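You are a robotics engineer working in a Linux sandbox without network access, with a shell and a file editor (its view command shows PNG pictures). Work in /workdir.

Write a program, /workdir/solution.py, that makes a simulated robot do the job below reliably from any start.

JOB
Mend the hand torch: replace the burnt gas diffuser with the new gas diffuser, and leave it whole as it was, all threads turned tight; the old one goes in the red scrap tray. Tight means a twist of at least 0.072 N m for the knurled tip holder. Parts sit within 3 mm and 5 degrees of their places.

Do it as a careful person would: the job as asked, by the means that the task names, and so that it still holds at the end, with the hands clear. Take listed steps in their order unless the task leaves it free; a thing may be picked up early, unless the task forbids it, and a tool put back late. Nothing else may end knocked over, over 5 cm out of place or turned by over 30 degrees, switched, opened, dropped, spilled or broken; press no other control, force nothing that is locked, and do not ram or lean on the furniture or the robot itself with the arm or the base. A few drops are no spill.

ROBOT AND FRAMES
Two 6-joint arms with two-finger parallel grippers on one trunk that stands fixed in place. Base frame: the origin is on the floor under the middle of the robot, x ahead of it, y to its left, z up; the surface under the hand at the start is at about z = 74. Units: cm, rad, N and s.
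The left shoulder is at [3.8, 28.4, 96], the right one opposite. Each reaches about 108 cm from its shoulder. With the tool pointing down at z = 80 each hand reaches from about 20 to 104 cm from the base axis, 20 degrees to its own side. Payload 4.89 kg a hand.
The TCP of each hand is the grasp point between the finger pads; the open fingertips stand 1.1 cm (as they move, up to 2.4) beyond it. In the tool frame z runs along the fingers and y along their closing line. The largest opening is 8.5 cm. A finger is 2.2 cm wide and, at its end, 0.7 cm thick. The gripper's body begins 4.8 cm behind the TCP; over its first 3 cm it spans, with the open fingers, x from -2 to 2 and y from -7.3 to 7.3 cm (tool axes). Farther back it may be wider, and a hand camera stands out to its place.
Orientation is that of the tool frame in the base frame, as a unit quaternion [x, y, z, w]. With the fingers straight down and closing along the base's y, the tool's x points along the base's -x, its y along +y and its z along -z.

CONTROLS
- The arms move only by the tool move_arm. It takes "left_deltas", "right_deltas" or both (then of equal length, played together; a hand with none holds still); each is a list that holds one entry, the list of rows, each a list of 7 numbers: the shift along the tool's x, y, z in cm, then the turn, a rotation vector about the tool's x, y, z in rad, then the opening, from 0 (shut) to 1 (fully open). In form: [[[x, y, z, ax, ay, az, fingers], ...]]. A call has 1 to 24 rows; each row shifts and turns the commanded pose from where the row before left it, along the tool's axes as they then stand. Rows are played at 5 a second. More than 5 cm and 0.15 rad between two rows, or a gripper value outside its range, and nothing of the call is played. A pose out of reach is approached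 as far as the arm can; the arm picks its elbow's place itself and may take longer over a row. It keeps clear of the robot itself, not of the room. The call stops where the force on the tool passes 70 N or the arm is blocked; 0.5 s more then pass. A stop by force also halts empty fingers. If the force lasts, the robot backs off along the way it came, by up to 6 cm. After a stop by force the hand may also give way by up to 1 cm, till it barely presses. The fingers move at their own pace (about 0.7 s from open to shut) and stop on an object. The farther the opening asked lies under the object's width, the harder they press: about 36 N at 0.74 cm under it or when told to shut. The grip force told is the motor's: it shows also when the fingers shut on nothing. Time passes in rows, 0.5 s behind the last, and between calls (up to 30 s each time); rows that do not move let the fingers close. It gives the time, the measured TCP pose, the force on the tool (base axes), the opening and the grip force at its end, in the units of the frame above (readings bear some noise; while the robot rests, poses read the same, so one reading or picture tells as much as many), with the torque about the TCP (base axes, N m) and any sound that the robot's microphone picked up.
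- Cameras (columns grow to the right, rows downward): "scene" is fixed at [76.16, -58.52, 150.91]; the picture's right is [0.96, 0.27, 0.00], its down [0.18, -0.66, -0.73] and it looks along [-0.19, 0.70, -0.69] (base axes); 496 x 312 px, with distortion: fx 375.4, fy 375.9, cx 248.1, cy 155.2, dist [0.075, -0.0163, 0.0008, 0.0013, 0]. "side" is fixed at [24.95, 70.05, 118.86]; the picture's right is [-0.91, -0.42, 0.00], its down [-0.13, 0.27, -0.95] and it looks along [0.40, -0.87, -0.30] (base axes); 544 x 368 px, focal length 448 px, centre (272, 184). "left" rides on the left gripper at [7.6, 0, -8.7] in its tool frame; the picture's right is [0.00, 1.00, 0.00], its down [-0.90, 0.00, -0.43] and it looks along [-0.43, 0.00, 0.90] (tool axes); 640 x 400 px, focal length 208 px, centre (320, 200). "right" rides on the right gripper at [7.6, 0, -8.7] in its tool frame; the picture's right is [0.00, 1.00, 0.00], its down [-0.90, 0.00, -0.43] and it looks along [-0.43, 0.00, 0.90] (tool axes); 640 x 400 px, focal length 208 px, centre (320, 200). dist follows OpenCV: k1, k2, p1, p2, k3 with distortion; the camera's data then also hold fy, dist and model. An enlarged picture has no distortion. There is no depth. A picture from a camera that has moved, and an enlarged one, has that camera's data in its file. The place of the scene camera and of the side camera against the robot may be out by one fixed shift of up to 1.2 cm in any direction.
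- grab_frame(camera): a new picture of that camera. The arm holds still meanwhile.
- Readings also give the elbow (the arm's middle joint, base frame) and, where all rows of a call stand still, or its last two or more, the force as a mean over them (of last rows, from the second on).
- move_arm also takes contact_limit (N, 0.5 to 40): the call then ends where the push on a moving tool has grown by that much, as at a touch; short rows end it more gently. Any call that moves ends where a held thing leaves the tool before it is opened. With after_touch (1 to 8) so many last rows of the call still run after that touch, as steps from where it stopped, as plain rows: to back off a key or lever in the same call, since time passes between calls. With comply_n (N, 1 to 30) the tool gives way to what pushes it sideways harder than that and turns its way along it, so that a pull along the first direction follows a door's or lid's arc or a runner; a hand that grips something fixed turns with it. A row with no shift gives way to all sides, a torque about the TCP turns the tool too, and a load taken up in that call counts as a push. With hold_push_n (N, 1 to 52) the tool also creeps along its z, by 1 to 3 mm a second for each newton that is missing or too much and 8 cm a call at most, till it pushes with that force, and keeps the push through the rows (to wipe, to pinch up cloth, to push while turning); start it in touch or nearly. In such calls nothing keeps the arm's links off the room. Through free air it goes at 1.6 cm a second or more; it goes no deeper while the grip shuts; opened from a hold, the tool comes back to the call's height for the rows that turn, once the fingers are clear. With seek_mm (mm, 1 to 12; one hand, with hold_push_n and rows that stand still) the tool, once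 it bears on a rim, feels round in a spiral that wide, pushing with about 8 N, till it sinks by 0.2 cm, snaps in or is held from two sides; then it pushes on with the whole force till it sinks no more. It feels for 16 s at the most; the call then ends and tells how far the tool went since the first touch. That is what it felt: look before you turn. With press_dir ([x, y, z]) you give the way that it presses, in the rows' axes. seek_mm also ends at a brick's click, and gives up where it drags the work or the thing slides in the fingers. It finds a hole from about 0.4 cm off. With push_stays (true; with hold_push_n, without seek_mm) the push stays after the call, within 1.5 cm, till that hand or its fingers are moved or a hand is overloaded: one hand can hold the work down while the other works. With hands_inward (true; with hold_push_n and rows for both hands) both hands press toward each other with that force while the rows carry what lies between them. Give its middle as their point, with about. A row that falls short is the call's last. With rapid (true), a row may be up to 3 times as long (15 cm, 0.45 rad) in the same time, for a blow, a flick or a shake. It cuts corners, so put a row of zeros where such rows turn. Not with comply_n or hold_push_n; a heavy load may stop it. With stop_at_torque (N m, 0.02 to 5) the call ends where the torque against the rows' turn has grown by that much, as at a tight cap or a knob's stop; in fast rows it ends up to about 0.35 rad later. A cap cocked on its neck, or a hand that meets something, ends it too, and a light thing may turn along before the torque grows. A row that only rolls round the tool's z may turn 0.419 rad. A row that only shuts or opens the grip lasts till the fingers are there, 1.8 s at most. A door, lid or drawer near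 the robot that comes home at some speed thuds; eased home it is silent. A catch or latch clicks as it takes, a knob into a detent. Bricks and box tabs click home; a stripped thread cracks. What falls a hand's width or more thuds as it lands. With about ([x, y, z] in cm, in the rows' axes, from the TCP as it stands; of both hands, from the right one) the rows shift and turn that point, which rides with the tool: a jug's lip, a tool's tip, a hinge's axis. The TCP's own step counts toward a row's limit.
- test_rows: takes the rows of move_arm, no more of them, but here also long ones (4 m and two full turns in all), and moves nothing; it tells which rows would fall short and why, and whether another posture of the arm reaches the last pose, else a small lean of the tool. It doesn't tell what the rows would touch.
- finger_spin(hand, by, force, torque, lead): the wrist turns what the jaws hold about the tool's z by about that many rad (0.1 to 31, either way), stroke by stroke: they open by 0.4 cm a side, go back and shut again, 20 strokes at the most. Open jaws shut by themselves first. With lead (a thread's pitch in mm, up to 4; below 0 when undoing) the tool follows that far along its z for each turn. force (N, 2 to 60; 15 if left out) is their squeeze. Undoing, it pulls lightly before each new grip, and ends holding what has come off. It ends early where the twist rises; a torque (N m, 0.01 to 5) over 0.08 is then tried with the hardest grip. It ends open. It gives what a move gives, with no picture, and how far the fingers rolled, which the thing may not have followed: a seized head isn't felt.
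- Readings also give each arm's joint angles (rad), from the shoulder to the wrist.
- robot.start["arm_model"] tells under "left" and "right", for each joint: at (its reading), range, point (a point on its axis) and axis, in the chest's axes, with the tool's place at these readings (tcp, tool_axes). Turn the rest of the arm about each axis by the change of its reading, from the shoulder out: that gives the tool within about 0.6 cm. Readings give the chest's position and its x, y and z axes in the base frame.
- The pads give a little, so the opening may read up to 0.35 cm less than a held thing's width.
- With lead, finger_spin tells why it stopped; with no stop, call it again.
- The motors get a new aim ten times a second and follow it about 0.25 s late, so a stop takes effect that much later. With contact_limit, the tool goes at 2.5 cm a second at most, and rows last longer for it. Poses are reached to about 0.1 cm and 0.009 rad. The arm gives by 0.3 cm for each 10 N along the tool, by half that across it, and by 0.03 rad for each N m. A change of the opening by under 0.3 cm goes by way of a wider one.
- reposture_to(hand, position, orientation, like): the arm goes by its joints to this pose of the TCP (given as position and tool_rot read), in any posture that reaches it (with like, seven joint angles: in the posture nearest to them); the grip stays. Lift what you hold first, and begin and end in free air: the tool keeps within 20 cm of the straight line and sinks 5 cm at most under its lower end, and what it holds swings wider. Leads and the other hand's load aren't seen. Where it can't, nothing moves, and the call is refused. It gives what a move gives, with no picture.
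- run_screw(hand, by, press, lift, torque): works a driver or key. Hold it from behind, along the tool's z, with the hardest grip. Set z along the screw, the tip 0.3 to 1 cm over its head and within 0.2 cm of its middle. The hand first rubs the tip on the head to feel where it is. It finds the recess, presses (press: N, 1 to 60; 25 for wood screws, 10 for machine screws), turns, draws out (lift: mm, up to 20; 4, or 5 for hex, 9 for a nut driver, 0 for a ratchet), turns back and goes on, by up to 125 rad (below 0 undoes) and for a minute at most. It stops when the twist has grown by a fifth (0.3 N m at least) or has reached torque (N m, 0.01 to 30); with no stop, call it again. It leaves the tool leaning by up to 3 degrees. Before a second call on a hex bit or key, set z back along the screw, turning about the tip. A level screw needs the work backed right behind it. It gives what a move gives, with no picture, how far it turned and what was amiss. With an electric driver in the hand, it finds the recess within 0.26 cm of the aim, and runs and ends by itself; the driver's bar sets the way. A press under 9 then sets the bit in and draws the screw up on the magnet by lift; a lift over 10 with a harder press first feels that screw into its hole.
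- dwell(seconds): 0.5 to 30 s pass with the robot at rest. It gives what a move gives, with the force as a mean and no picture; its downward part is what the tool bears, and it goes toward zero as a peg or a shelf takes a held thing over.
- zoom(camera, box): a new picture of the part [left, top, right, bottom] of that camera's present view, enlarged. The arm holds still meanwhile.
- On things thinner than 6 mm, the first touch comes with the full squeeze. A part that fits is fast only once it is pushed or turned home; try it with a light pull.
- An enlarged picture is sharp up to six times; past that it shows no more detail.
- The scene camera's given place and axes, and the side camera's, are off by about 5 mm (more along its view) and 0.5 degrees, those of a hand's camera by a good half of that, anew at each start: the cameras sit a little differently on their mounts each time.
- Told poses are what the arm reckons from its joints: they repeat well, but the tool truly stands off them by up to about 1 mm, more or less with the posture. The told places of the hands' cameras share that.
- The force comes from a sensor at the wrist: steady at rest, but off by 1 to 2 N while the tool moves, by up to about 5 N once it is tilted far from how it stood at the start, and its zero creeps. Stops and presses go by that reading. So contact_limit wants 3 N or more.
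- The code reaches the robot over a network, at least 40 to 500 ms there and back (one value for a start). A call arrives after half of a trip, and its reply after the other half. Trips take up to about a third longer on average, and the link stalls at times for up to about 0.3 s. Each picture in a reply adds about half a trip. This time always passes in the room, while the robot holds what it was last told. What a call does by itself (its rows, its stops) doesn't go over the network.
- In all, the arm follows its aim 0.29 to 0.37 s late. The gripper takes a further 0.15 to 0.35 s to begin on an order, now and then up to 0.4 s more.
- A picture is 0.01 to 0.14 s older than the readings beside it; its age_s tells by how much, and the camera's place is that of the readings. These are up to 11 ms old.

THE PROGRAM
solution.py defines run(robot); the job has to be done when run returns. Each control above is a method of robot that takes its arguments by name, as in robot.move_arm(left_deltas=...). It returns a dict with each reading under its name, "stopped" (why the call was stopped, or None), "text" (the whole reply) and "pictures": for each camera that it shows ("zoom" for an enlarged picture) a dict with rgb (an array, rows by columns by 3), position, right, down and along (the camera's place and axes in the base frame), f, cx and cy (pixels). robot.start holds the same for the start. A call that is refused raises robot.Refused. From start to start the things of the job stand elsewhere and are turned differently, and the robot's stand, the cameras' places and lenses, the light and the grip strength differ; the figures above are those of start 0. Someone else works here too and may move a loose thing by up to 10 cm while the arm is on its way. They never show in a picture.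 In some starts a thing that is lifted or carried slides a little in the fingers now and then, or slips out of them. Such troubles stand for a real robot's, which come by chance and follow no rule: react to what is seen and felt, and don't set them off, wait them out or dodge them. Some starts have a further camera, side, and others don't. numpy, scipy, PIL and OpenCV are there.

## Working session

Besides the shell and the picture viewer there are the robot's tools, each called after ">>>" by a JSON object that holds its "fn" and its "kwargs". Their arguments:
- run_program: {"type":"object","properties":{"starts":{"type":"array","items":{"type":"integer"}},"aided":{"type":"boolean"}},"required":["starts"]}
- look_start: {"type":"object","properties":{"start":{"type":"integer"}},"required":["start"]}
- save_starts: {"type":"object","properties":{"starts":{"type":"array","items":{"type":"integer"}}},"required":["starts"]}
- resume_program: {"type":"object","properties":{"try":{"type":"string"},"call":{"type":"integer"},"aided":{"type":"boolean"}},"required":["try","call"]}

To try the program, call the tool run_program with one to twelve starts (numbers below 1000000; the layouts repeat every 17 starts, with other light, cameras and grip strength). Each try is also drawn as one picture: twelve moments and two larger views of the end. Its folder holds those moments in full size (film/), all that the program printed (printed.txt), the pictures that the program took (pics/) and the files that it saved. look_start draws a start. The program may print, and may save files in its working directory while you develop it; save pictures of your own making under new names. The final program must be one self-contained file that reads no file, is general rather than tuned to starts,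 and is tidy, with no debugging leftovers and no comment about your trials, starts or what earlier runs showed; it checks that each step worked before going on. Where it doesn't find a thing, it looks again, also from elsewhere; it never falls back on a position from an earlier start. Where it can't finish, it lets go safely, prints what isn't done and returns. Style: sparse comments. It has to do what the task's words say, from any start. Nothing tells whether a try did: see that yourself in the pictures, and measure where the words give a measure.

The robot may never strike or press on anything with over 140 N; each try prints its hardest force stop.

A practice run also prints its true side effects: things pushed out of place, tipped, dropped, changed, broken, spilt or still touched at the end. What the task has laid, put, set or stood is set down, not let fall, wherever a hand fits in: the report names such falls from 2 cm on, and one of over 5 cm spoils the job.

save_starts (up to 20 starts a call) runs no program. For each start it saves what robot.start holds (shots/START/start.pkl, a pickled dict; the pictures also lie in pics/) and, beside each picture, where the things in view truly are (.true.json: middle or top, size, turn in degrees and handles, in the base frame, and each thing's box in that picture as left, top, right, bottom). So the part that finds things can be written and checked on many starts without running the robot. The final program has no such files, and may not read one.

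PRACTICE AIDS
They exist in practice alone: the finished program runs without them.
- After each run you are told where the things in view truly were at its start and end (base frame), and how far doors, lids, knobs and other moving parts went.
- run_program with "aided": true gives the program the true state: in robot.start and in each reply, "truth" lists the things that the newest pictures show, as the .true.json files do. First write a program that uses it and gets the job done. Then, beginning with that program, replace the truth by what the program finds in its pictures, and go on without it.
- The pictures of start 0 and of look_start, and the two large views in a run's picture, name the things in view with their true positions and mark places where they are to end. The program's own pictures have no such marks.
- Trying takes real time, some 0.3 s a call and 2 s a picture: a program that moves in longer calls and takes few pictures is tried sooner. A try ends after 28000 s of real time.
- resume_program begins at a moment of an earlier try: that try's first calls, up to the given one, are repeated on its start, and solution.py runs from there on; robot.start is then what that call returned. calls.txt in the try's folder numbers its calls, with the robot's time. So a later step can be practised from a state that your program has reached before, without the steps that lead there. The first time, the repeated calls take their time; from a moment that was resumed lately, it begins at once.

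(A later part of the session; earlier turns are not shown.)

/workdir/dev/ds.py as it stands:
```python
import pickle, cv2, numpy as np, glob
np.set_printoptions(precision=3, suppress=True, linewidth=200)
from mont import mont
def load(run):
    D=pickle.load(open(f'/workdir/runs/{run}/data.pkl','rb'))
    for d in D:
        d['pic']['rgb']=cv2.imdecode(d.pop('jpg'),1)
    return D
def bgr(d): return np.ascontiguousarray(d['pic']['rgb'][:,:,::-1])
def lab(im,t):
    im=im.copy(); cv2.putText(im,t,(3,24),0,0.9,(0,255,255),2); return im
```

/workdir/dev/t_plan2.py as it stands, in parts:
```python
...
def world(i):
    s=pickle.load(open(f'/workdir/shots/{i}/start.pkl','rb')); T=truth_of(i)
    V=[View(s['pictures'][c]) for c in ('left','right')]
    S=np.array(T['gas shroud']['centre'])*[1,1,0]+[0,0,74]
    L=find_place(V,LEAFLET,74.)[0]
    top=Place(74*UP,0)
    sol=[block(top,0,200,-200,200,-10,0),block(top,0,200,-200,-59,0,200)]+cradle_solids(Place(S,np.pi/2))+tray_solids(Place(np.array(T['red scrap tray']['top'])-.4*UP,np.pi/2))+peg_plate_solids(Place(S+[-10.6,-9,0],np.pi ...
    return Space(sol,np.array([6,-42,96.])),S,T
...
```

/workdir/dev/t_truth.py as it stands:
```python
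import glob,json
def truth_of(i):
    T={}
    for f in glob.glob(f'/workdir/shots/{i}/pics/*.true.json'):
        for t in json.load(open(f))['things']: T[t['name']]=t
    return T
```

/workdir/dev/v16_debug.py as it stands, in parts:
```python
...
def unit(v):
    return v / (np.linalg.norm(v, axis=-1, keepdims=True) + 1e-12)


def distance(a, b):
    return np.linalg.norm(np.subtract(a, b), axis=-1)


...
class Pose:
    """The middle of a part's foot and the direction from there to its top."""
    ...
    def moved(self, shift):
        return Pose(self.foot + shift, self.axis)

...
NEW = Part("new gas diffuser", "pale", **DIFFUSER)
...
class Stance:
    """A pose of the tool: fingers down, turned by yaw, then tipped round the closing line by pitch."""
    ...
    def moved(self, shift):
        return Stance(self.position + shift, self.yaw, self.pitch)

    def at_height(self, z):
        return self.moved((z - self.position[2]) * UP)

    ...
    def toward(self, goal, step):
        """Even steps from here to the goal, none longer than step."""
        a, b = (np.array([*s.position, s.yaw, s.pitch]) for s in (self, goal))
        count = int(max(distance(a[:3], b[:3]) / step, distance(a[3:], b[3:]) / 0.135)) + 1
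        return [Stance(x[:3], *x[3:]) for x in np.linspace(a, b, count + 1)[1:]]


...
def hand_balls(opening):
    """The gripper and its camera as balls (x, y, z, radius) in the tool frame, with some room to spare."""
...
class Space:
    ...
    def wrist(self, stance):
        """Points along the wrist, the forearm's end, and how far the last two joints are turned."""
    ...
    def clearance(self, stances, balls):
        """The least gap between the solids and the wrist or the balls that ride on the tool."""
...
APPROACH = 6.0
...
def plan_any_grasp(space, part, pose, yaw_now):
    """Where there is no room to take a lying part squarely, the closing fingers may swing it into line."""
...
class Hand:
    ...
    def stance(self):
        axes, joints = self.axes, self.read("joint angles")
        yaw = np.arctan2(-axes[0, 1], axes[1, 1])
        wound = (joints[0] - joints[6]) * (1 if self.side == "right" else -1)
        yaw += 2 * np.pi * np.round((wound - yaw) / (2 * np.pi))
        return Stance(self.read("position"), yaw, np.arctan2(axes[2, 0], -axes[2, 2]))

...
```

```bash
cd /workdir/dev; cat src/i_job.py; cat debug.py; cat stress.py
```

```text
# ---------------------------------------------------------------- the job

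TIGHTENING = (0.11, 0.11, 0.11, 0.095, 0.085)  # N m for each run of strokes; the last ones suit a weak grip


class Job:
    def __init__(self, robot):
        self.robot = robot
        self.hand, self.idle_hand = Hand(robot, "right"), Hand(robot, "left")
        self.bench = Bench(robot, self.hand)
        self.near_torch = {SHROUD, HOLDER, BURNT}  # the parts that are on the torch or may have fallen back on it

    def steps(self):
        return [("find the torch", self.prepare),
                ("find the new gas diffuser", lambda: self.bench.locate(NEW, self.bench.torch(0) - [0, 10, 0])),
                ("take off the gas shroud", lambda: self.remove(SHROUD)),
                ("unscrew the tip holder", lambda: self.remove(HOLDER)),
                ("put the burnt gas diffuser in the scrap tray", self.scrap),
                ("fit the new gas diffuser", self.fit_diffuser),
                ("screw the tip holder on tight", self.fit_holder),
                ("press the gas shroud on", self.fit_shroud),
                ("check the scrap tray", self.scrap)]

    def attempt(self, step):
        for _ in range(12):
            try:
                return step()
            except (Mishap, self.robot.Refused, ValueError, IndexError, cv2.error) as trouble:
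                print(f"Trouble: {trouble}.")
                self.back_off()
        raise GiveUp("a step failed too often")

    def back_off(self):
        hand = self.hand
        try:
            if not hand.part:
                hand.set_opening(min(max(hand.opening, hand.read("opening")) + 1.5, FULL_OPENING))
            if hand.stance.position[2] < self.bench.level + MOUTH_HEIGHT + 8:
                hand.feel(-APPROACH * hand.axes[:, 2], 0.5, 15)
        except Mishap as trouble:
            print(f"Trouble: {trouble}.")

    def prepare(self):
        self.idle_hand.go([Stance(np.array([48.0, 45.0, 118.0]))], 1.0)
        self.bench.survey(View(self.robot.start["pictures"][side]) for side in ("left", "right"))

    # ------------------------------------------------------------ loose parts

    def pick_up(self, part):
        hand, bench = self.hand, self.bench
        pose = bench.locate(part, hand.stance.position)
        space = bench.space(but=[part])
        space.solids = [s for s in space.solids if distance(s.centre[:2], part.middle(pose)[:2]) > 0.5 or s.radius == 0]
        grasp = plan_any_grasp(space, part, pose, hand.stance.yaw)
        hand.set_opening(grasp.opening)
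        bench.travel(grasp.stance.moved(APPROACH * grasp.retreat), 0.05)
        view = hand.close_up(part.middle(pose), 3 + part.length)
        if in_sight(space.solids, view.eye, part.middle(pose), 1.0):
            if likeness(view, part, refine([view], part, pose)) < 0.25:
                raise Mishap(f"the {part.name} is no longer where it was")
        hand.feel(grasp.stance.position - hand.stance.position, 0.5)
        if distance(hand.stance.position, grasp.stance.position) > 0.3:
            raise Mishap(f"the fingers touched something by the {part.name}")
        if not hand.grip(part, grasp.pose, grasp.width, grasp.up):
            raise Mishap(f"the fingers missed the {part.name}")
        del bench.poses[part]
        hand.follow([hand.stance.moved(APPROACH * grasp.retreat)], 1.5)

    def check_grip(self):
        """See how the held part sits in the fingers now."""
        hand, part = self.hand, self.hand.part
        view = hand.close_up(part.middle(hand.load), 2.5 + 0.8 * part.length)
        seen = fit_held(view, part, hand.load, hand.axes)
        if edge_support(view, part, seen) > 0.5:
            before = hand.held.axis
            hand.note_load(seen)
            hand.up = turn(np.cross(before, hand.held.axis)) @ hand.up

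    def stance_over(self, point, yaw):
        """The stance in which the held part rests on a point, the right way up."""
        part, held, up = self.hand.part, self.hand.held, self.hand.up
        stance = Stance(np.zeros(3), yaw, pitch_for(up))
        middle = point + depth_below_middle(part, held.axis, up) * UP
        return stance.moved(middle - stance.axes @ part.middle(held))

    def lower(self, point, yaw):
        """Set the held part down on a point and draw back."""
        hand, bench, part = self.hand, self.bench, self.hand.part
        bench.travel(self.stance_over(point, yaw).moved((2 + 0.35 * part.length) * UP))
        self.check_grip()
        goal = self.stance_over(point, yaw)
        hand.go([goal.moved(1.2 * UP)], 0.1)
        touched = hand.feel(-1.5 * UP, 0.25) or hand.feel(-0.6 * UP, 0.2)
        if not touched or hand.stance.position[2] > goal.position[2] + 0.6:
            raise Mishap(f"the {part.name} did not come to rest where it should")
        bench.poses[part] = hand.load
        hand.release(hand.width + 1.4)
        hand.go([hand.stance.moved(APPROACH * unit(UP - hand.axes[:, 2]))])

    def set_aside(self):
        """Set the held part down on a bare place from which it can be taken up well."""
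        hand, bench = self.hand, self.bench
        points = bench.free_spots(hand.stance.position)
        space, balls = bench.space(), hand_balls(hand.width + 1.4)
        yaws = sorted(np.arange(-6, 8) * 0.4, key=lambda yaw: abs(yaw) + 0.3 * abs(yaw - hand.stance.yaw))
        for point, yaw in product(points[:150], yaws):
            stance = self.stance_over(point, yaw)
            stances = [stance, stance.moved(APPROACH * unit(UP - stance.axes[:, 2]))]
            if (space.beside.clearance(stances, balls) > 2.5
                    and space.fits(stance.moved(0.4 * UP), balls, 0)):
                pose = stance.to_base(hand.held)
                grasps = (plan_grasp(space, hand.part, pose.swung(point, by * UP), yaw) for by in (-0.2, 0.2))
                if all(grasp and (grasp.stands or pose.axis[2] < -0.9) for grasp in grasps):
                    return self.lower(point, yaw)
        raise Mishap(f"there is no bare place for the {hand.part.name}")

    def fetch(self, part):
        """End with the part held from its top, standing it up first if need be."""
        for _ in range(5):
            if not self.hand.part:
                self.pick_up(part)
            if self.hand.held.axis[2] < -0.95:
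                return
            self.set_aside()
        raise Mishap(f"the {part.name} could not be taken from its top")

    # ------------------------------------------------------------ at the torch

    def grip_on_torch(self, part, lifted=0.0):
        """Close the fingers where the part belongs; whether it is there."""
        hand, bench = self.hand, self.bench
        pose = Pose(bench.torch(part.seat + lifted), UP)
        goal = Stance(pose.at(part.band.low + fingertip(part.width)))
        hand.set_opening(part.width + 1.6)
        if distance(hand.stance.position[:2], goal.position[:2]) > 0.5:
            bench.travel(Stance(bench.torch(MOUTH_HEIGHT + 4)))
        hand.go([goal.at_height(hand.stance.position[2])], 0.04)
        hand.feel(goal.position - hand.stance.position, 0.5)
        if distance(hand.stance.position, goal.position) > 0.4:
            raise Mishap("the fingers touched something on the torch")
        hand.go([goal], 0.04)
        if hand.grip(part, pose, part.width):
            return True
        hand.set_opening(part.width + 1.6)
        self.rise()
        return False

    def rise(self):
        """Go straight up till the fingers and what they hold are clear of the torch."""
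        hand = self.hand
        below = max(2.4, hand.held.foot[2] if hand.part else 0)
        hand.follow([hand.stance.at_height(self.bench.torch(MOUTH_HEIGHT + 2 + below)[2])], 2.0)

    def unscrew(self):
        hand = self.hand
        held = hand.held
        for _ in range(4):
            if "come off" in hand.spin(by=-31, lead=-1.25):
                break
        if not hand.grip(HOLDER, hand.stance.to_base(held), HOLDER.width):
            raise Mishap("the tip holder is not in the fingers")
        if hand.feel(1.2 * UP, 0.15, 8):
            hand.release(HOLDER.width + 1.6)
            raise Mishap("the tip holder is still on its thread")

    def take_off(self, part):
        """End with the part in the hand, from the torch or from where it has fallen."""
        if self.hand.part:
            return
        if part in self.near_torch and self.grip_on_torch(part):
            if part is HOLDER:
                self.unscrew()
            elif self.hand.feel(1.2 * UP, 0.2, 30 if part is SHROUD else 10) and part is BURNT:
                self.hand.release(part.width + 1.6)
                raise Mishap(f"the {part.name} is stuck")
            self.rise()
        else:
            self.near_torch.discard(part)
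            self.pick_up(part)

    def remove(self, part):
        if part not in self.bench.poses:
            self.take_off(part)
            self.set_aside()
        self.near_torch.discard(part)

    def find_tray(self):
        """Look at the tray from over it, till it is seen where it was thought to be."""
        bench = self.bench
        lookouts = bench.lookouts(bench.places.get("tray", bench.places["cradle"]).origin)
        for _ in range(4):
            before = bench.places.get("tray")
            if before:
                bench.travel(Stance(before.to_base([0, 0, 20]) - [4, 0, 0]))
            if before and bench.place_furniture([self.hand.picture()], ["tray"]):
                if distance(before.origin, bench.places["tray"].origin) < 1.5:
                    return
            else:
                bench.travel(lookouts.pop(0))
                bench.place_furniture([self.hand.picture()], ["tray"])
        raise Mishap("the scrap tray was not found")

    def scrap(self):
        hand, bench = self.hand, self.bench
        if BURNT not in bench.poses or not self.in_tray():
            self.take_off(BURNT)
            self.find_tray()
            space, balls = bench.space(), hand_balls(hand.width + 1.4)
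            point = bench.places["tray"].to_base([0, 0, 0.4])
            stances = filter(space.reaches, (self.stance_over(point + UP, yaw) for yaw in np.arange(-6, 8) * 0.4))
            best = max(stances, key=lambda stance: min(space.clearance([stance], balls), 1.0) - 0.1 * abs(stance.yaw))
            self.lower(point, best.yaw)
            self.near_torch.discard(BURNT)
            if not self.in_tray():
                raise Mishap("the burnt gas diffuser is not in the tray")

    def in_tray(self):
        self.find_tray()
        pose = self.bench.locate(BURNT, self.bench.places["tray"].origin)
        return self.bench.covers("tray", BURNT.middle(pose), -5.2, 5.2, 3.7)

    def slide_on(self, part, entry, depth):
        """Bring a part over the torch and lower it till its foot is near the height depth."""
        hand, bench = self.hand, self.bench
        self.fetch(part)
        hand.up = hand.held.axis
        self.near_torch.add(part)
        hover = 1 + 0.4 * part.length
        bench.travel(self.stance_over(bench.torch(MOUTH_HEIGHT + 1 + hover), 0))
        hand.go([self.stance_over(bench.torch(entry + hover), 0)])
        self.check_grip()
        hand.go([self.stance_over(bench.torch(entry + 0.6), 0)], 0.03)

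        def left_to_go():
            return hand.load.foot[2] - bench.torch(depth)[2]

        hand.feel(-(left_to_go() + 0.2) * UP, 0.25)
        for seeks in range(4):
            if left_to_go() > 0.25:
                self.check_grip()
            if left_to_go() < 0.25 or "heard: snap" in hand.reply["text"]:
                return
            if seeks < 3:
                hand.play([hand.row()] * 2, hold_push_n=10, seek_mm=4, press_dir=list(-UP @ hand.axes))
        hand.follow([hand.stance.moved((entry + 1.5 - depth - left_to_go()) * UP)], 1.0)
        raise Mishap(f"the {part.name} did not go on")

    def is_on_torch(self, part, lifted=0.0):
        return not self.hand.part and part in self.near_torch and self.grip_on_torch(part, lifted)

    def fit_diffuser(self):
        if not self.is_on_torch(NEW):
            self.slide_on(NEW, STUD_TOP, NEW.seat)
        self.hand.release(NEW.width + 1.6)
        self.rise()
        if not self.is_seated(NEW):
            raise Mishap("the new gas diffuser does not sit in its place")

    def fit_holder(self):
        hand = self.hand
        if not self.is_on_torch(HOLDER, 0.4):
            self.slide_on(HOLDER, STUD_TOP, HOLDER.seat + 0.5)
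            hand.release(HOLDER.width + 1.6)
            if not self.grip_on_torch(HOLDER, 0.5):
                raise Mishap("the tip holder fell off the stud")
        tight = any("torque" in hand.spin(by=31, lead=1.25, torque=torque) for torque in TIGHTENING)
        hand.release(HOLDER.width + 1.6)
        self.rise()
        if not (tight and self.is_seated(HOLDER)):
            self.take_off(HOLDER)
            raise Mishap("the tip holder did not come home and tight")

    def fit_shroud(self):
        hand = self.hand
        if not self.is_on_torch(SHROUD):
            self.slide_on(SHROUD, HOLDER.seat + HOLDER.length, SHROUD.seat + 0.4)
        hand.play([hand.row()] * 5, hold_push_n=20)
        hand.release(SHROUD.width + 1.6)
        self.rise()
        if not self.is_seated(SHROUD):
            raise Mishap("the gas shroud does not sit in its place")

    def is_seated(self, part):
        """Whether a part is seen from two sides to sit in its place on the torch."""
        bench, views = self.bench, []
        seated = Pose(bench.torch(part.seat), UP)
        self.hand.set_opening(FULL_OPENING)
        for side in (-5, 5):
            bench.travel(Stance(bench.torch(MOUTH_HEIGHT + 4.5) + [-3, side, 0]))
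            views.append(self.hand.close_up(part.middle(seated), 2.5 + 0.8 * part.length))
        fits = [fit_edges(views, part, Pose(seated.at(rise), UP), np.diag([0.03, 0.03, 0.3]), [], (0.15, 0.08, 0.06))
                for rise in (0, 0.3, 0.6)]
        support, pose = max(((np.mean([edge_support(view, part, fit) for view in views]), fit) for fit in fits),
                            key=lambda item: item[0])
        return support > 0.45 and abs(pose.foot[2] - seated.foot[2]) < 0.2

    def leave(self):
        hand = self.hand
        try:
            with suppress(GiveUp):
                self.attempt(lambda: hand.part and self.set_aside())
            if hand.part:
                hand.feel((self.bench.level - hand.stance.position[2]) * UP, 0.5)
                hand.release(hand.width + 1.4)
                hand.feel(APPROACH * UP, 0.5, 15)
            self.bench.travel(Stance(np.array([48.0, -22.0, 112.0])))
        except (Mishap, self.robot.Refused) as trouble:
            print(f"The hand could not be drawn clear: {trouble}.")


def run(robot):
    job = Job(robot)
    steps = job.steps()
    try:
        while steps:
            job.attempt(steps[0][1])
            steps.pop(0)
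        print("The torch is mended.")
    except GiveUp as reason:
        print(f"Stopped, as {reason}. Not done: {'; '.join(name for name, _ in steps)}.")
    job.leave()


# ======== development instrumentation ========
import time as _time, pickle as _pickle
np.set_printoptions(precision=2, suppress=True, linewidth=220)
_S = dict(t=0., n=0, truth={}, pics=0)
_NAMES = {SHROUD: 'gas shroud', HOLDER: 'knurled tip holder', BURNT: 'burnt gas diffuser', NEW: 'new gas diffuser'}
def _log(*a): print(f"[{_S['t']:.0f} #{_S['n']}]", *a)
class _Spy:
    def __init__(s, r): s._r = r; s.start = r.start; s.Refused = r.Refused
    def __getattr__(s, k):
        f = getattr(s._r, k)
        def g(**kw):
            r = f(**kw); _S['n'] += 1; _S['t'] = r.get('time_s', _S['t'])
            for t in r.get('truth', []) or []: _S['truth'][t['name']] = t
            heard = [l for l in r['text'].split('\n') if l.startswith('heard')]
            opts = {a: b for a, b in kw.items() if 'deltas' not in a and a != 'press_dir'}
            if k not in ('zoom', 'grab_frame') and (r['stopped'] or heard or k != 'move_arm' or 'hold_push_n' in kw or _S.get('verbose')):
                extra = {a: r[a] for a in r if not a.startswith(('left', 'right', 'chest', 'stopped in')) and a not in ('text', 'stopped', 'pictures', 'truth', 'time_s', 'heard')}
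                _log('    ', k, opts, 'p', np.array(r['right_position']), 'F', np.array(r['right_ft_force']), 'M', np.array(r['right_moment']), 'o', r['right_opening'], (r['stopped'] or '').replace('the force on the tool changed by as much as was asked', 'touch').split('; the commanded')[0][-90:], heard, extra)
            return r
        return g
def _save(name, view, part=None, pose=None):
    im = np.ascontiguousarray(np.clip(view.rgb, 0, 255).astype(np.uint8)[:, :, ::-1])
    if pose is not None:
        for p in view.outline(part, pose)[1]:
            if abs(p).max() < 5000: cv2.circle(im, tuple(np.round(p * 16).astype(int)), 18, (255, 0, 255), -1, cv2.LINE_AA, 4)
    cv2.imwrite(f"d{_S['n']:03d}_{name}.jpg", im, [1, 85])
def _wrap(owner, name, after=None, before=None):
    f = owner[name] if isinstance(owner, dict) else getattr(owner, name)
    def g(*a, **k):
        if before: before(*a, **k)
        r = f(*a, **k)
        if after: after(r, *a, **k)
        return r
    if isinstance(owner, dict): owner[name] = g
    else: setattr(owner, name, g)
_G = globals()
def _tr(part):
    t = _S['truth'].get(_NAMES[part]); return (np.array(t['centre']), t['tilt']) if t else ''
_wrap(Bench, 'look', lambda r, b: _log('  look', {n: (*p.origin[:2].round(1).tolist(), round(np.degrees(p.yaw))) for n, p in b.places.items()}))
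_wrap(_G, 'solve_mount', lambda r, s, g: _log('mount', len(s), r[0], r[1][:3], r[1][3:] * 1000, round(r[2], 3)))
_wrap(_G, 'identify', lambda r, v, part, spot, *a: (_log('  identify', part.name, spot, round(r[0][0], 2), part.middle(r[0][1]), r[0][1].axis), _save('id', v, part, r[0][1])))
_wrap(_G, 'triangulate', lambda r, v, part, *a: (_log(' triangulate', part.name, round(r[0], 2), part.middle(r[1]), r[1].axis, 'truth', _tr(part)), _save('tri', v[1], part, r[1])))
_wrap(_G, 'fit_held', lambda r, v, part, pose, ax: (_log(' held', part.name, round(edge_support(v, part, r), 2), 'prior', round(edge_support(v, part, pose), 2), 'truth', _tr(part), 'seen', part.middle(r), 'shift', (part.middle(r) - part.middle(pose)) @ ax, 'axis', r.axis @ ax, 'was', pose.axis @ ax), _save('held', v, part, r)))
_wrap(_G, 'find_place', lambda r, v, pat, l: len(v) > 1 and _log('  place', [n for n, f in Bench.FURNITURE.items() if f[0] is pat][0], r[0].origin, round(np.degrees(r[0].yaw)), round(r[1], 2)))
_wrap(Hand, 'grip', lambda r, h, part, pose, w, *a: _log(' grip', part.name, r, h.read('opening'), h.read('grasp_force'), 'at', h.stance.position, round(h.stance.yaw, 2), round(h.stance.pitch, 2), 'held', h.held.foot if r else ''))
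_wrap(Hand, 'release', before=lambda h, o: _log(' release', h.part and (h.part.name, h.load.foot, h.load.axis), 'F', h.read('ft_force')))
_wrap(Bench, 'locate', lambda r, b, part, near: _log('located', part.name, part.middle(r), r.axis))
def _conf(r, views, part, start, shifts, swings, *a):
    if len(swings) == 0 and len(views) == 2: _log('  confirm', part.name, r.foot, [round(edge_support(v, part, r), 2) for v in views]); _save('conf', views[0], part, r)
_wrap(_G, 'fit_edges', _conf)
_wrap(Job, 'lower', before=lambda j, p, y: _log(' lower at', p, round(y, 2)))
_wrap(Job, 'attempt', before=lambda j, s: _log('STEP', s.__name__))
_run = run
def run(robot):
    t0 = _time.process_time()
    for t in robot.start.get('truth', []) or []: _S['truth'][t['name']] = t
    _run(_Spy(robot))
    _log('cpu', round(_time.process_time() - t0))

# ======== development: drop parts on purpose and recover them ========
def run(robot):
    robot = _Spy(robot)
    for t in robot.start.get('truth', []) or []: _S['truth'][t['name']] = t
    rng = np.random.default_rng(int(abs(robot.start['right_position'][0] * 1000 + robot.start['left_position'][1] * 77)) + SEED)
    job = Job(robot); hand, bench = job.hand, job.bench
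    steps = job.steps()
    for _, step in steps[:4 + int(rng.integers(2))]: job.attempt(step)
    def attempt(step, n=4):
        for _ in range(n):
            try: step(); return True
            except (Mishap, robot.Refused) as trouble:
                print(f"Trouble: {trouble}."); job.back_off()
        return False
    def recover(part):
        if not hand.part and part in job.near_torch and job.grip_on_torch(part, 0.4 * (part is HOLDER)):
            _log('ON TORCH'); job.rise()
        job.fetch(part)
    parts = [HOLDER, NEW, SHROUD]
    for k in range(DROPS):
        if not parts: break
        part = parts[k % len(parts)]
        if not attempt(lambda: job.fetch(part)):
            print('RESULT fetch failed', part.name); parts.remove(part); continue
        try:
            hand.up = hand.held.axis
            goal = job.stance_over(bench.torch(MOUTH_HEIGHT + 2 + 0.4 * part.length), 0)
            start = goal.moved(14 * heading(rng.uniform(-2.6, -0.8)))
            end = goal.moved(rng.choice([0.5, 0.75, 0.9, 1.0], p=[.2, .3, .3, .2]) * (goal.position - start.position) - (goal.position - start.position))
            bench.travel(start)
        except Mishap as trouble:
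            print('RESULT real slip', trouble)
        else:
            rows = [hand.row((end.position - start.position) @ hand.axes / 4)] * 4
            hand.part = None; hand.opening += 2.5
            rows += [hand.row()] * 3
            if rng.random() < .6: rows[3] = rows[3][:6] + rows[4][6:]; rows[2] = rows[2][:6] + rows[4][6:]
            hand.play(rows)
        job.near_torch.add(part)
        t0 = _S['t']; _S['truth'].pop(_NAMES[part], None)
        _log('DROP', k, part.name, 'from', hand.stance.position - bench.torch(0))
        ok = attempt(lambda: recover(part))
        job.near_torch.discard(part)
        print('RESULT', k, part.name, 'ok' if ok else 'LOST', round(_S['t'] - t0), 's')
        if not ok:
            t = _S['truth'].get(_NAMES[part]); print('RESULT   lies at', t and (np.array(t['centre']) - bench.torch(0), t['tilt'], t.get('turn')))
            parts.remove(part)
        if hand.part and not attempt(lambda: hand.part and job.set_aside()): break
    job.leave()
SEED, DROPS = 0, 9
```

```bash
cd /workdir; ls; ls tries 2>/dev/null | tail -20; cat dev/t_run.py; cat dev/t_plan2.py; cat dev/t_plan3.py; cat dev/lib.py; cat dev/mont.py
```

```text
__pycache__
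dev
pics
runs
shots
solution.py
start0
from lib import *
import json
def pic(run,name):
    d=json.load(open(f'/workdir/runs/{run}/pics/{name}.json')); d['rgb']=cv2.imread(f'/workdir/runs/{run}/pics/{name}.png')[:,:,::-1]
    return d
np.set_printoptions(precision=2, suppress=True, linewidth=200)
from ds import *
from lib import *
from t_truth import truth_of
import time,sys
def world(i):
    s=pickle.load(open(f'/workdir/shots/{i}/start.pkl','rb')); T=truth_of(i)
    V=[View(s['pictures'][c]) for c in ('left','right')]
    S=np.array(T['gas shroud']['centre'])*[1,1,0]+[0,0,74]
    L=find_place(V,LEAFLET,74.)[0]
    top=Place(74*UP,0)
    sol=[block(top,0,200,-200,200,-10,0),block(top,0,200,-200,-59,0,200)]+cradle_solids(Place(S,np.pi/2))+tray_solids(Place(np.array(T['red scrap tray']['top'])-.4*UP,np.pi/2))+peg_plate_solids(Place(S+[-10.6,-9,0],np.pi/2))+leaflet_solids(L)
    return Space(sol,np.array([6,-42,96.])),S,T
if __name__=='__main__':
    sp,S,T=world(3)
    for part in (HOLDER,NEW,SHROUD):
      for xy in ((60,-34),):
        for a in np.arange(0,6.28,0.4):
            ax=heading(a); m=np.array([*xy,74+part.radius]); pose=Pose(m-part.length/2*ax,ax)
            t0=time.time(); g=plan_grasp(sp,part,pose,0.)
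            if g:
                h=g.stance.to_tool(pose)
                print(part.name,round(a,1),'yaw',round(g.stance.yaw,2),'pitch',g.stance.pitch,'w',g.width,'stands',g.stands,'set pitch',round(pitch_for(g.up),2),'foot',h.foot,round(g.score,2),round(time.time()-t0,1))
            else: print(part.name,a,None)
from t_plan2 import *
def skewed(part,pose,skew):
    c=pose.at((part.band.low+part.band.high)/2); R=turn(skew*UP)
    return Pose(c+R@(pose.foot-c),R@pose.axis)
for i in (0,7):
    sp,S,T=world(i); rng=np.random.default_rng(0)
    for part in (HOLDER,NEW,SHROUD):
        res=[];t0=time.time()
        while len(res)<30:
            m=S+[rng.uniform(-7,7),rng.uniform(-6,12),0]; ax=heading(rng.uniform(0,6.3))
            m[2]=74+part.radius+(.6 if abs(m[0]-S[0])<4 and m[1]-S[1]>-4 else 0)
            pose=Pose(m-part.length/2*ax,ax); b=part_balls(part,pose)
            if (gaps(sp.solids,b[:,:3])-b[:,3]).min()<-.02: continue
            for k,skew in enumerate((0,.3,-.3,.55,-.55)):
                g=plan_grasp(sp,part,skewed(part,pose,skew),0.,2.4*abs(skew))
                if g: break
            res.append('-' if g is None else 'k' if skew else 'S' if g.stands else 'E' if g.width==part.length else 'L')
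            if g is None: print('     none',part.name,(m-S).round(1),ax.round(1))
        print('   ',part.name,''.join(sorted(res)),round((time.time()-t0)/30,2))
import glob, os
for _f in sorted(glob.glob(os.path.join(os.path.dirname(os.path.abspath(__file__)),'src','*.py'))):
    exec(compile(open(_f).read(), _f, 'exec'), globals())
def draw(v,part,pose,im=None,col=(255,0,255)):
    im=np.ascontiguousarray(np.clip(v.rgb,0,255).astype(np.uint8)[:,:,::-1]) if im is None else im
    for p in v.outline(part,pose)[1]:
        if abs(p).max()<5000: cv2.circle(im,tuple(np.round(p*16).astype(int)),20,col,-1,cv2.LINE_AA,4)
    return im
PARTS={'gas shroud':SHROUD,'knurled tip holder':HOLDER,'burnt gas diffuser':BURNT,'new gas diffuser':NEW}
import sys, cv2, numpy as np, os
def mont(files, out='/tmp/m.png', cols=3, w=640):
    h=w*400//640; ims=[]
    for f in files:
        im=cv2.imread(f) if isinstance(f,str) else f
        s=min(w/im.shape[1],h/im.shape[0]); im=cv2.resize(im,None,fx=s,fy=s,interpolation=cv2.INTER_AREA if s<1 else cv2.INTER_CUBIC)
        t=np.zeros((h,w,3),np.uint8); t[:im.shape[0],:im.shape[1]]=im[:h,:w]
        if isinstance(f,str): cv2.putText(t,os.path.basename(f)[:-4],(3,16),0,0.55,(0,255,255),1)
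        ims.append(t)
    while len(ims)%cols: ims.append(np.zeros_like(ims[0]))
    cv2.imwrite(out,np.vstack([np.hstack(ims[i:i+cols]) for i in range(0,len(ims),cols)]))
if __name__=='__main__':
    mont(sys.argv[3:],cols=int(sys.argv[1]),w=int(sys.argv[2]))
```

```bash
cd /workdir/runs; ls | tail -14; ls 017_start0 | head -20; ls 017_start0/* | head -30; grep -h RESULT 017_start*/printed.txt | cut -c1-200 | grep -v " ok "
```

```text
015_start3
015_start7
016_start13
016_start15
016_start2
016_start20
016_start26
016_start4
017_start0
017_start1
017_start10
017_start12
017_start4
017_start7
calls.txt
d027_id.jpg
d029_id.jpg
d031_tri.jpg
d045_held.jpg
d067_held.jpg
d102_id.jpg
d104_id.jpg
d106_tri.jpg
d119_held.jpg
d127_id.jpg
d129_tri.jpg
d131_id.jpg
d133_tri.jpg
d161_id.jpg
d163_id.jpg
d165_tri.jpg
d174_held.jpg
d180_id.jpg
d182_tri.jpg
017_start0/calls.txt
017_start0/d027_id.jpg
017_start0/d029_id.jpg
017_start0/d031_tri.jpg
017_start0/d045_held.jpg
017_start0/d067_held.jpg
017_start0/d102_id.jpg
017_start0/d104_id.jpg
017_start0/d106_tri.jpg
017_start0/d119_held.jpg
017_start0/d127_id.jpg
017_start0/d129_tri.jpg
017_start0/d131_id.jpg
017_start0/d133_tri.jpg
017_start0/d161_id.jpg
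017_start0/d163_id.jpg
017_start0/d165_tri.jpg
017_start0/d174_held.jpg
017_start0/d180_id.jpg
017_start0/d182_tri.jpg
017_start0/d191_held.jpg
017_start0/d197_id.jpg
017_start0/d199_tri.jpg
017_start0/d224_id.jpg
017_start0/d226_id.jpg
017_start0/d228_tri.jpg
017_start0/d246_id.jpg
017_start0/d248_tri.jpg
017_start0/d263_id.jpg
017_start0/d265_tri.jpg
RESULT 1 new gas diffuser LOST 134 s
RESULT   lies at (array([  9.37, -33.41,   0.84]), 90, None)
RESULT real slip the gas shroud slipped out of the fingers
RESULT 7 gas shroud LOST 294 s
RESULT   lies at (array([-1.13, -2.41,  2.04]), 90, None)
RESULT 2 gas shroud LOST 564 s
RESULT   lies at (array([-43.19, -12.84,   1.12]), 90, None)
RESULT 3 new gas diffuser LOST 469 s
RESULT   lies at (array([-34.19,  -1.14,   0.92]), 90, None)
RESULT 5 gas shroud LOST 195 s
RESULT   lies at (array([ 4.75, -5.85,  1.38]), 95, None)
RESULT real slip the tip holder slipped out of the fingers
RESULT 3 tip holder LOST 419 s
RESULT   lies at (array([16.33,  0.91,  0.79]), 90, None)
RESULT 1 new gas diffuser LOST 203 s
RESULT   lies at (array([ 6.29, 11.56,  0.97]), 0, None)
RESULT 6 tip holder LOST 330 s
RESULT   lies at (array([ 2.09, -4.44,  1.17]), 120, None)
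RESULT 7 gas shroud LOST 244 s
RESULT   lies at (array([-0.01,  0.26,  2.07]), 90, None)
```

```bash
cd /workdir/runs; awk '/DROP 1 /,/RESULT 1 /' 017_start0/printed.txt | cut -c1-220 | head -40; echo; awk '/DROP 7 /,/RESULT 7 /' 017_start0/printed.txt | cut -c1-220 | head -60
```

```text
[509 #210] DROP 1 new gas diffuser from [ 1.55 -6.87 24.67]
[523 #219]  grip new gas diffuser False 1.12 0.0 at [65.37 -0.17 89.58] 0.0 0.0 held 
[529 #223]   look {'cradle': (65.4, -0.1, 90), 'tray': (53.6, 11.9, 90), 'peg plate': (54.8, -9.2, 89), 'leaflet': (82.2, -1.6, -4)}
[529 #224]   identify new gas diffuser [ 74.75 -33.5   74.06] 0.84 [ 74.66 -33.6   75.03] [ 1.   -0.04 -0.01]
[533 #226]   identify new gas diffuser [ 74.66 -33.6   74.06] 0.87 [ 74.73 -33.52  75.01] [-1.    0.03  0.02]
[536 #228]  triangulate new gas diffuser 0.84 [ 74.76 -33.54  74.93] [-1.    0.03  0.01] truth (array([ 74.8, -33.5,  74.9]), 90)
[536 #228] located new gas diffuser [ 74.76 -33.54  74.93] [-1.    0.03  0.01]
Trouble: there is no free way for the hand.
[562 #242]  grip new gas diffuser False 1.12 0.0 at [65.42 -0.13 89.57] -0.01 0.01 held 
[569 #246]   identify new gas diffuser [ 74.76 -33.54  74.06] 0.88 [ 74.72 -33.5   75.  ] [ 1.   -0.03 -0.01]
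[572 #248]  triangulate new gas diffuser 0.86 [ 74.76 -33.53  74.92] [ 1.   -0.03 -0.01] truth (array([ 74.8, -33.5,  74.9]), 90)
[572 #248] located new gas diffuser [ 74.76 -33.53  74.92] [-1.    0.03  0.01]
Trouble: there is no free way for the hand.
[594 #259]  grip new gas diffuser False 1.12 0.2 at [65.43 -0.1  89.57] 0.0 -0.0 held 
[602 #263]   identify new gas diffuser [ 74.76 -33.53  74.06] 0.89 [ 74.72 -33.53  75.  ] [ 1.   -0.03 -0.01]
[605 #265]  triangulate new gas diffuser 0.86 [ 74.74 -33.55  74.94] [ 1.   -0.03 -0.  ] truth (array([ 74.8, -33.5,  74.9]), 90)
[605 #265] located new gas diffuser [ 74.74 -33.55  74.94] [-1.    0.03  0.  ]
Trouble: there is no free way for the hand.
[627 #276]  grip new gas diffuser False 1.12 0.0 at [65.46 -0.09 89.65] -0.0 -0.0 held 
[634 #280]   identify new gas diffuser [ 74.74 -33.55  74.06] 0.88 [ 74.7  -33.53  75.  ] [-1.    0.03  0.01]
[637 #282]  triangulate new gas diffuser 0.79 [ 74.74 -33.54  74.97] [ 1.   -0.03  0.  ] truth (array([ 74.8, -33.5,  74.9]), 90)
[637 #282] located new gas diffuser [ 74.74 -33.54  74.97] [-1.    0.03 -0.  ]
Trouble: there is no free way for the hand.
RESULT 1 new gas diffuser LOST 134 s

[1204 #605] DROP 7 gas shroud from [-0.8  -6.89 29.5 ]
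[1218 #614]  grip gas shroud False 1.96 0.1 at [65.45 -0.08 90.43] 0.0 0.0 held 
[1223 #618]   look {'cradle': (65.4, -0.1, 90), 'tray': (53.6, 11.9, 90), 'peg plate': (54.8, -9.2, 89), 'leaflet': (82.2, -1.6, -4)}
[1223 #619]   identify gas shroud [64.   -5.5  74.06] 0.55 [64.27 -2.62 75.55] [0.09 1.   0.02]
[1223 #620]   identify gas shroud [63.5  -5.   74.06] 0.52 [64.27 -2.62 75.56] [0.09 1.   0.02]
[1227 #622]   identify gas shroud [64.27 -2.62 74.66] 0.38 [67.26 -0.38 76.11] [ 0.08 -0.98 -0.19]
[1232 #624]  triangulate gas shroud 0.3 [67.16 -0.45 76.36] [-0.07  0.98  0.18] truth (array([64.3, -2.5, 76.1]), 90)
[1235 #626]   identify gas shroud [64.27 -2.62 74.66] 0.76 [64.29 -2.62 75.94] [ 0.11  0.99 -0.05]
[1240 #628]  triangulate gas shroud 0.75 [64.24 -2.54 76.13] [0.09 1.   0.  ] truth (array([64.3, -2.5, 76.1]), 90)
[1240 #628] located gas shroud [64.24 -2.54 76.13] [0.09 1.   0.  ]
[1259 #635]  grip gas shroud False 3.28 35.6 at [63.87 -2.85 77.29] 1.48 -0.79 held 
Trouble: the fingers missed the gas shroud.
[1281 #646]  grip gas shroud False 1.93 0.1 at [65.42 -0.05 90.54] 0.01 0.0 held 
[1287 #650]   identify gas shroud [64.24 -2.54 74.66] 0.36 [62.46 -0.32 75.97] [ 0.01 -0.99 -0.14]
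[1291 #652]  triangulate gas shroud 0.3 [62.74 -0.03 75.18] [-0.04  0.98  0.21] truth (array([64.3, -2.5, 76.1]), 90)
[1294 #654]   look {'cradle': (65.4, -0.1, 90), 'tray': (53.6, 11.9, 90), 'peg plate': (54.8, -9.2, 89), 'leaflet': (82.2, -1.6, -4)}
[1294 #655]   identify gas shroud [64.25 -5.75 74.06] 0.5 [64.26 -2.63 75.55] [0.05 1.   0.01]
[1294 #656]   identify gas shroud [63.5  -5.   74.06] 0.51 [64.26 -2.63 75.54] [0.05 1.   0.01]
[1299 #658]   identify gas shroud [64.26 -2.63 74.66] 0.42 [67.31 -0.38 76.06] [ 0.08 -0.98 -0.19]
[1303 #660]  triangulate gas shroud 0.29 [67.26 -0.42 76.21] [-0.05  0.99  0.15] truth (array([64.3, -2.5, 76.1]), 90)
[1307 #662]   identify gas shroud [64.26 -2.63 74.66] 0.33 [65.94 -0.47 76.02] [-0.03  1.   -0.  ]
[1311 #664]   look {'cradle': (65.4, -0.1, 90), 'tray': (53.6, 11.9, 90), 'peg plate': (54.8, -9.2, 89), 'leaflet': (82.2, -1.6, -4)}
[1311 #665]   identify gas shroud [64.25 -5.5  74.06] 0.61 [64.26 -2.33 75.67] [0.06 1.   0.03]
[1311 #666]   identify gas shroud [63.5  -8.25 74.06] 0.18 [64.41 -3.77 75.42] [ 0.19  0.98 -0.06]
[1316 #668]   identify gas shroud [64.26 -2.33 74.66] 0.37 [62.33 -0.32 76.05] [ 0.01 -0.99 -0.12]
[1320 #670]  triangulate gas shroud 0.31 [62.68 -0.13 75.43] [-0.01 -0.98 -0.2 ] truth (array([64.3, -2.5, 76.1]), 90)
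[1323 #672]   look {'cradle': (65.4, -0.1, 90), 'tray': (53.6, 11.9, 90), 'peg plate': (54.8, -9.2, 89), 'leaflet': (82.2, -1.6, -4)}
[1323 #673]   identify gas shroud [64.75 -5.75 74.06] 0.38 [63.82 -2.7  75.4 ] [ 0.1   0.99 -0.06]
[1323 #674]   identify gas shroud [60.75 -5.   74.06] 0.4 [63.79 -2.68 75.44] [ 0.1   0.99 -0.06]
[1329 #676]   identify gas shroud [63.79 -2.68 74.66] 0.36 [62.38 -0.35 76.01] [ 0.02 -0.99 -0.14]
[1332 #678]  triangulate gas shroud 0.29 [62.38 -0.26 75.99] [ 0.03 -0.98 -0.22] truth (array([64.3, -2.5, 76.1]), 90)
[1335 #680]   look {'cradle': (65.4, -0.1, 90), 'tray': (53.6, 11.9, 90), 'peg plate': (54.8, -9.2, 89), 'leaflet': (82.2, -1.6, -4)}
[1340 #682]   look {'cradle': (65.4, -0.1, 90), 'tray': (53.6, 11.9, 90), 'peg plate': (54.8, -9.2, 89), 'leaflet': (82.2, -1.6, -4)}
[1340 #683]   identify gas shroud [64.   -6.   74.06] 0.69 [64.27 -2.85 75.64] [ 0.06  1.   -0.03]
[1340 #684]   identify gas shroud [58.25 14.   74.06] 0.0 [59.7  13.53 75.42] [ 0.05 -0.99  0.11]
[1347 #686]   identify gas shroud [64.27 -2.85 74.66] 0.38 [67.31 -0.38 76.03] [ 0.08 -0.98 -0.17]
[1352 #688]  triangulate gas shroud 0.29 [67.14 -0.48 76.41] [-0.09  0.97  0.21] truth (array([64.3, -2.5, 76.1]), 90)
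[1357 #690]   look {'cradle': (65.4, -0.1, 90), 'tray': (53.6, 11.9, 90), 'peg plate': (54.8, -9.2, 89), 'leaflet': (82.2, -1.6, -4)}
[1357 #691]   identify gas shroud [64.   -7.   74.06] 0.68 [64.47 -2.86 75.65] [ 0.07  1.   -0.03]
[1357 #692]   identify gas shroud [60.25 -3.   74.06] 0.67 [64.46 -2.85 75.68] [ 0.07  1.   -0.03]
[1365 #694]   identify gas shroud [64.47 -2.86 74.66] 0.33 [62.99 -2.42 76.04] [ 0.11 -0.99 -0.04]
[1367 #696]   identify gas shroud [64.46 -2.85 74.66] 0.34 [63.01 -2.39 76.01] [ 0.11 -0.99 -0.05]
[1369 #698]   identify gas shroud [67.44 -2.09 74.66] 0.5 [64.25 -2.58 75.98] [-0.08 -0.99  0.06]
[1374 #700]  triangulate gas shroud 0.76 [64.24 -2.54 76.1 ] [ 0.06  1.   -0.  ] truth (array([64.3, -2.5, 76.1]), 90)
[1374 #700] located gas shroud [64.24 -2.54 76.1 ] [ 0.06  1.   -0.  ]
[1387 #707]  grip gas shroud False 3.28 36.2 at [63.89 -2.81 77.08] -1.62 0.96 held 
Trouble: the fingers missed the gas shroud.
[1410 #718]  grip gas shroud False 1.93 0.1 at [65.37 -0.   90.5 ] 0.0 -0.01 held 
[1416 #722]   identify gas shroud [64.24 -2.54 74.66] 0.74 [64.2  -2.54 76.12] [ 0.03  1.   -0.  ]
[1420 #724]  triangulate gas shroud 0.75 [64.18 -2.57 76.19] [ 0.03  1.   -0.  ] truth (array([64.3, -2.5, 76.1]), 90)
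[1420 #724] located gas shroud [64.18 -2.57 76.19] [ 0.03  1.   -0.  ]
[1440 #731]  grip gas shroud False 3.28 35.6 at [63.91 -2.77 77.31] 1.55 -0.79 held 
Trouble: the fingers missed the gas shroud.
[1466 #745]  grip gas shroud False 1.93 0.1 at [65.49 -0.13 90.46] 0.0 -0.0 held 
[1472 #749]   identify gas shroud [64.18 -2.57 74.66] 0.77 [64.21 -2.57 76.15] [ 0.    1.   -0.01]
[1476 #751]  triangulate gas shroud 0.76 [64.2  -2.57 76.15] [ 0.  1. -0.] truth (array([64.3, -2.5, 76.1]), 90)
[1476 #751] located gas shroud [64.2  -2.57 76.15] [ 0.  1. -0.]
[1493 #755]  grip gas shroud False 3.28 35.9 at [63.94 -3.03 77.37] 1.57 -0.78 held 
Trouble: the fingers missed the gas shroud.
RESULT 7 gas shroud LOST 294 s
```

```bash
cd /workdir/runs/017_start0; python3 ../../dev/mont.py 3 520 d622_id.jpg d626_id.jpg d628_tri.jpg d722_id.jpg d724_tri.jpg d700_tri.jpg; ls pics | sed -n 1,5p; grep -n "" calls.txt | sed -n 630,640p | cut -c1-200
```

```text
000_left.json
000_left.png
000_right.json
000_right.png
000_scene.json
630:630 1247.0 s move_arm
631:631 1248.1 s move_arm
632:632 1249.3 s move_arm
633:633 1249.5 s zoom
634:634 1252.9 s move_arm
635:635 1258.7 s move_arm
636:636 1260.5 s move_arm
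637:637 1263.8 s move_arm
638:638 1265.0 s move_arm
639:639 1270.4 s move_arm
640:640 1271.6 s move_arm
```

View /tmp/m.png

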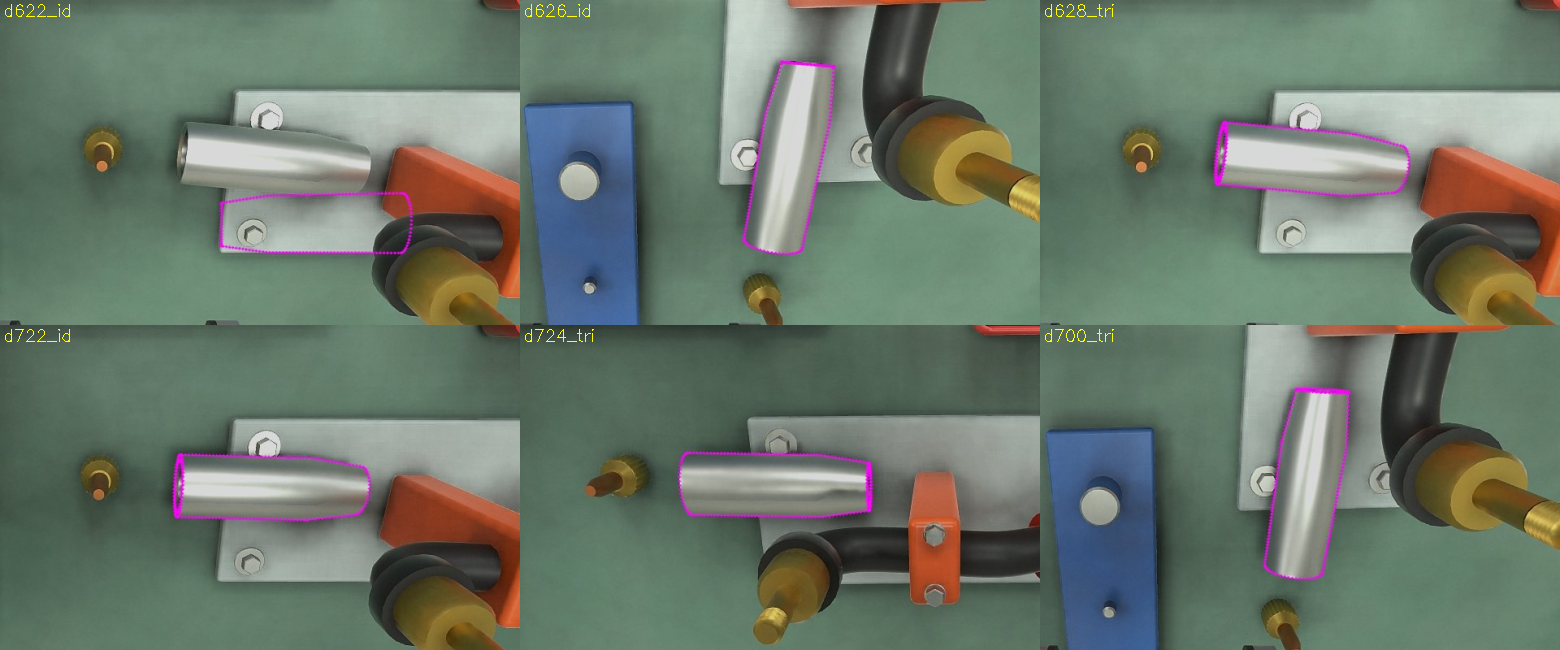

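```bash
cd /workdir/dev; cat > t_route.py <<'E'
from t_plan2 import *
sp,S,T=world(0)
ax=unit(np.array([-1,.03,0.])); m=np.array([74.76,-33.54,74.98]); pose=Pose(m-ax,ax)
g=plan_any_grasp(sp,NEW,pose,0.)
print(g.stance,g.retreat,g.opening,g.stands)
goal=g.stance.moved(APPROACH*g.retreat); balls=hand_balls(g.opening)
print(sp.wrist(goal)[1:], distance(sp.wrist(goal)[1],sp.shoulder))
start=Stance(np.array([72,-30,88.]),0.8)
for z in (0,3,6,10,15,21,28):
    a,b=start.at_height(88+z),goal.at_height(88+z)
    print(z,sp.clearance([a]+a.toward(b,1.5),balls), sp.clearance([b]+b.toward(goal,1.5),balls), distance(sp.wrist(b)[1],sp.shoulder))
E
python3 t_route.py; cd ../runs; grep -n "no free way" -B6 017_start12/printed.txt | cut -c1-200 | head -30
```

```text
Stance(position=array([ 73.405, -33.499,  76.755]), yaw=np.float64(-0.02999100485687789), pitch=-0.62) [0. 0. 1.] 3.55 True
(array([ 50.163, -45.044,  96.646]), np.float64(0.031736845723450646), np.float64(0.054639227934270757)) 44.272184796461055
0 4.650724122293809 5.963224500512979 44.65776586611315
3 4.650724122293809 5.963224500512979 45.15156235112017
6 4.650724122293809 5.963224500512979 45.836787772940674
10 4.650724122293809 5.963224500512979 47.0334046623704
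15 4.650724122293809 5.963224500512979 48.94950158198894
21 4.650724122293809 5.963224500512979 51.79525814506731
28 4.650724122293809 5.963224500512979 55.75146937706086
327-[1556 #750]   identify new gas diffuser [ 73.69 -41.44  74.01] 0.94 [ 73.68 -41.54  74.99] [ 0.   -0.01  1.  ]
328-[1560 #752]  triangulate new gas diffuser 0.81 [ 73.68 -41.56  75.02] [ 0. -0.  1.] truth (array([ 73.7, -41.6,  75. ]), 180)
329-[1560 #752] located new gas diffuser [ 73.68 -41.56  75.02] [-0. -0. -1.]
330-[1574 #759]  grip new gas diffuser True 1.92 32.9 at [ 72.55 -40.34  76.45] 2.36 0.95 held [0.62 0.   1.6 ]
331-[1576 #761]   look {'cradle': (75.5, -0.0, 90), 'tray': (63.6, 12.0, 270), 'peg plate': (65.0, -9.0, 90), 'leaflet': (92.2, -9.4, -1)}
332-[1576 #761]  lower at [ 64.   -28.    74.01] 0.0
333:Trouble: there is no free way for the hand.
```

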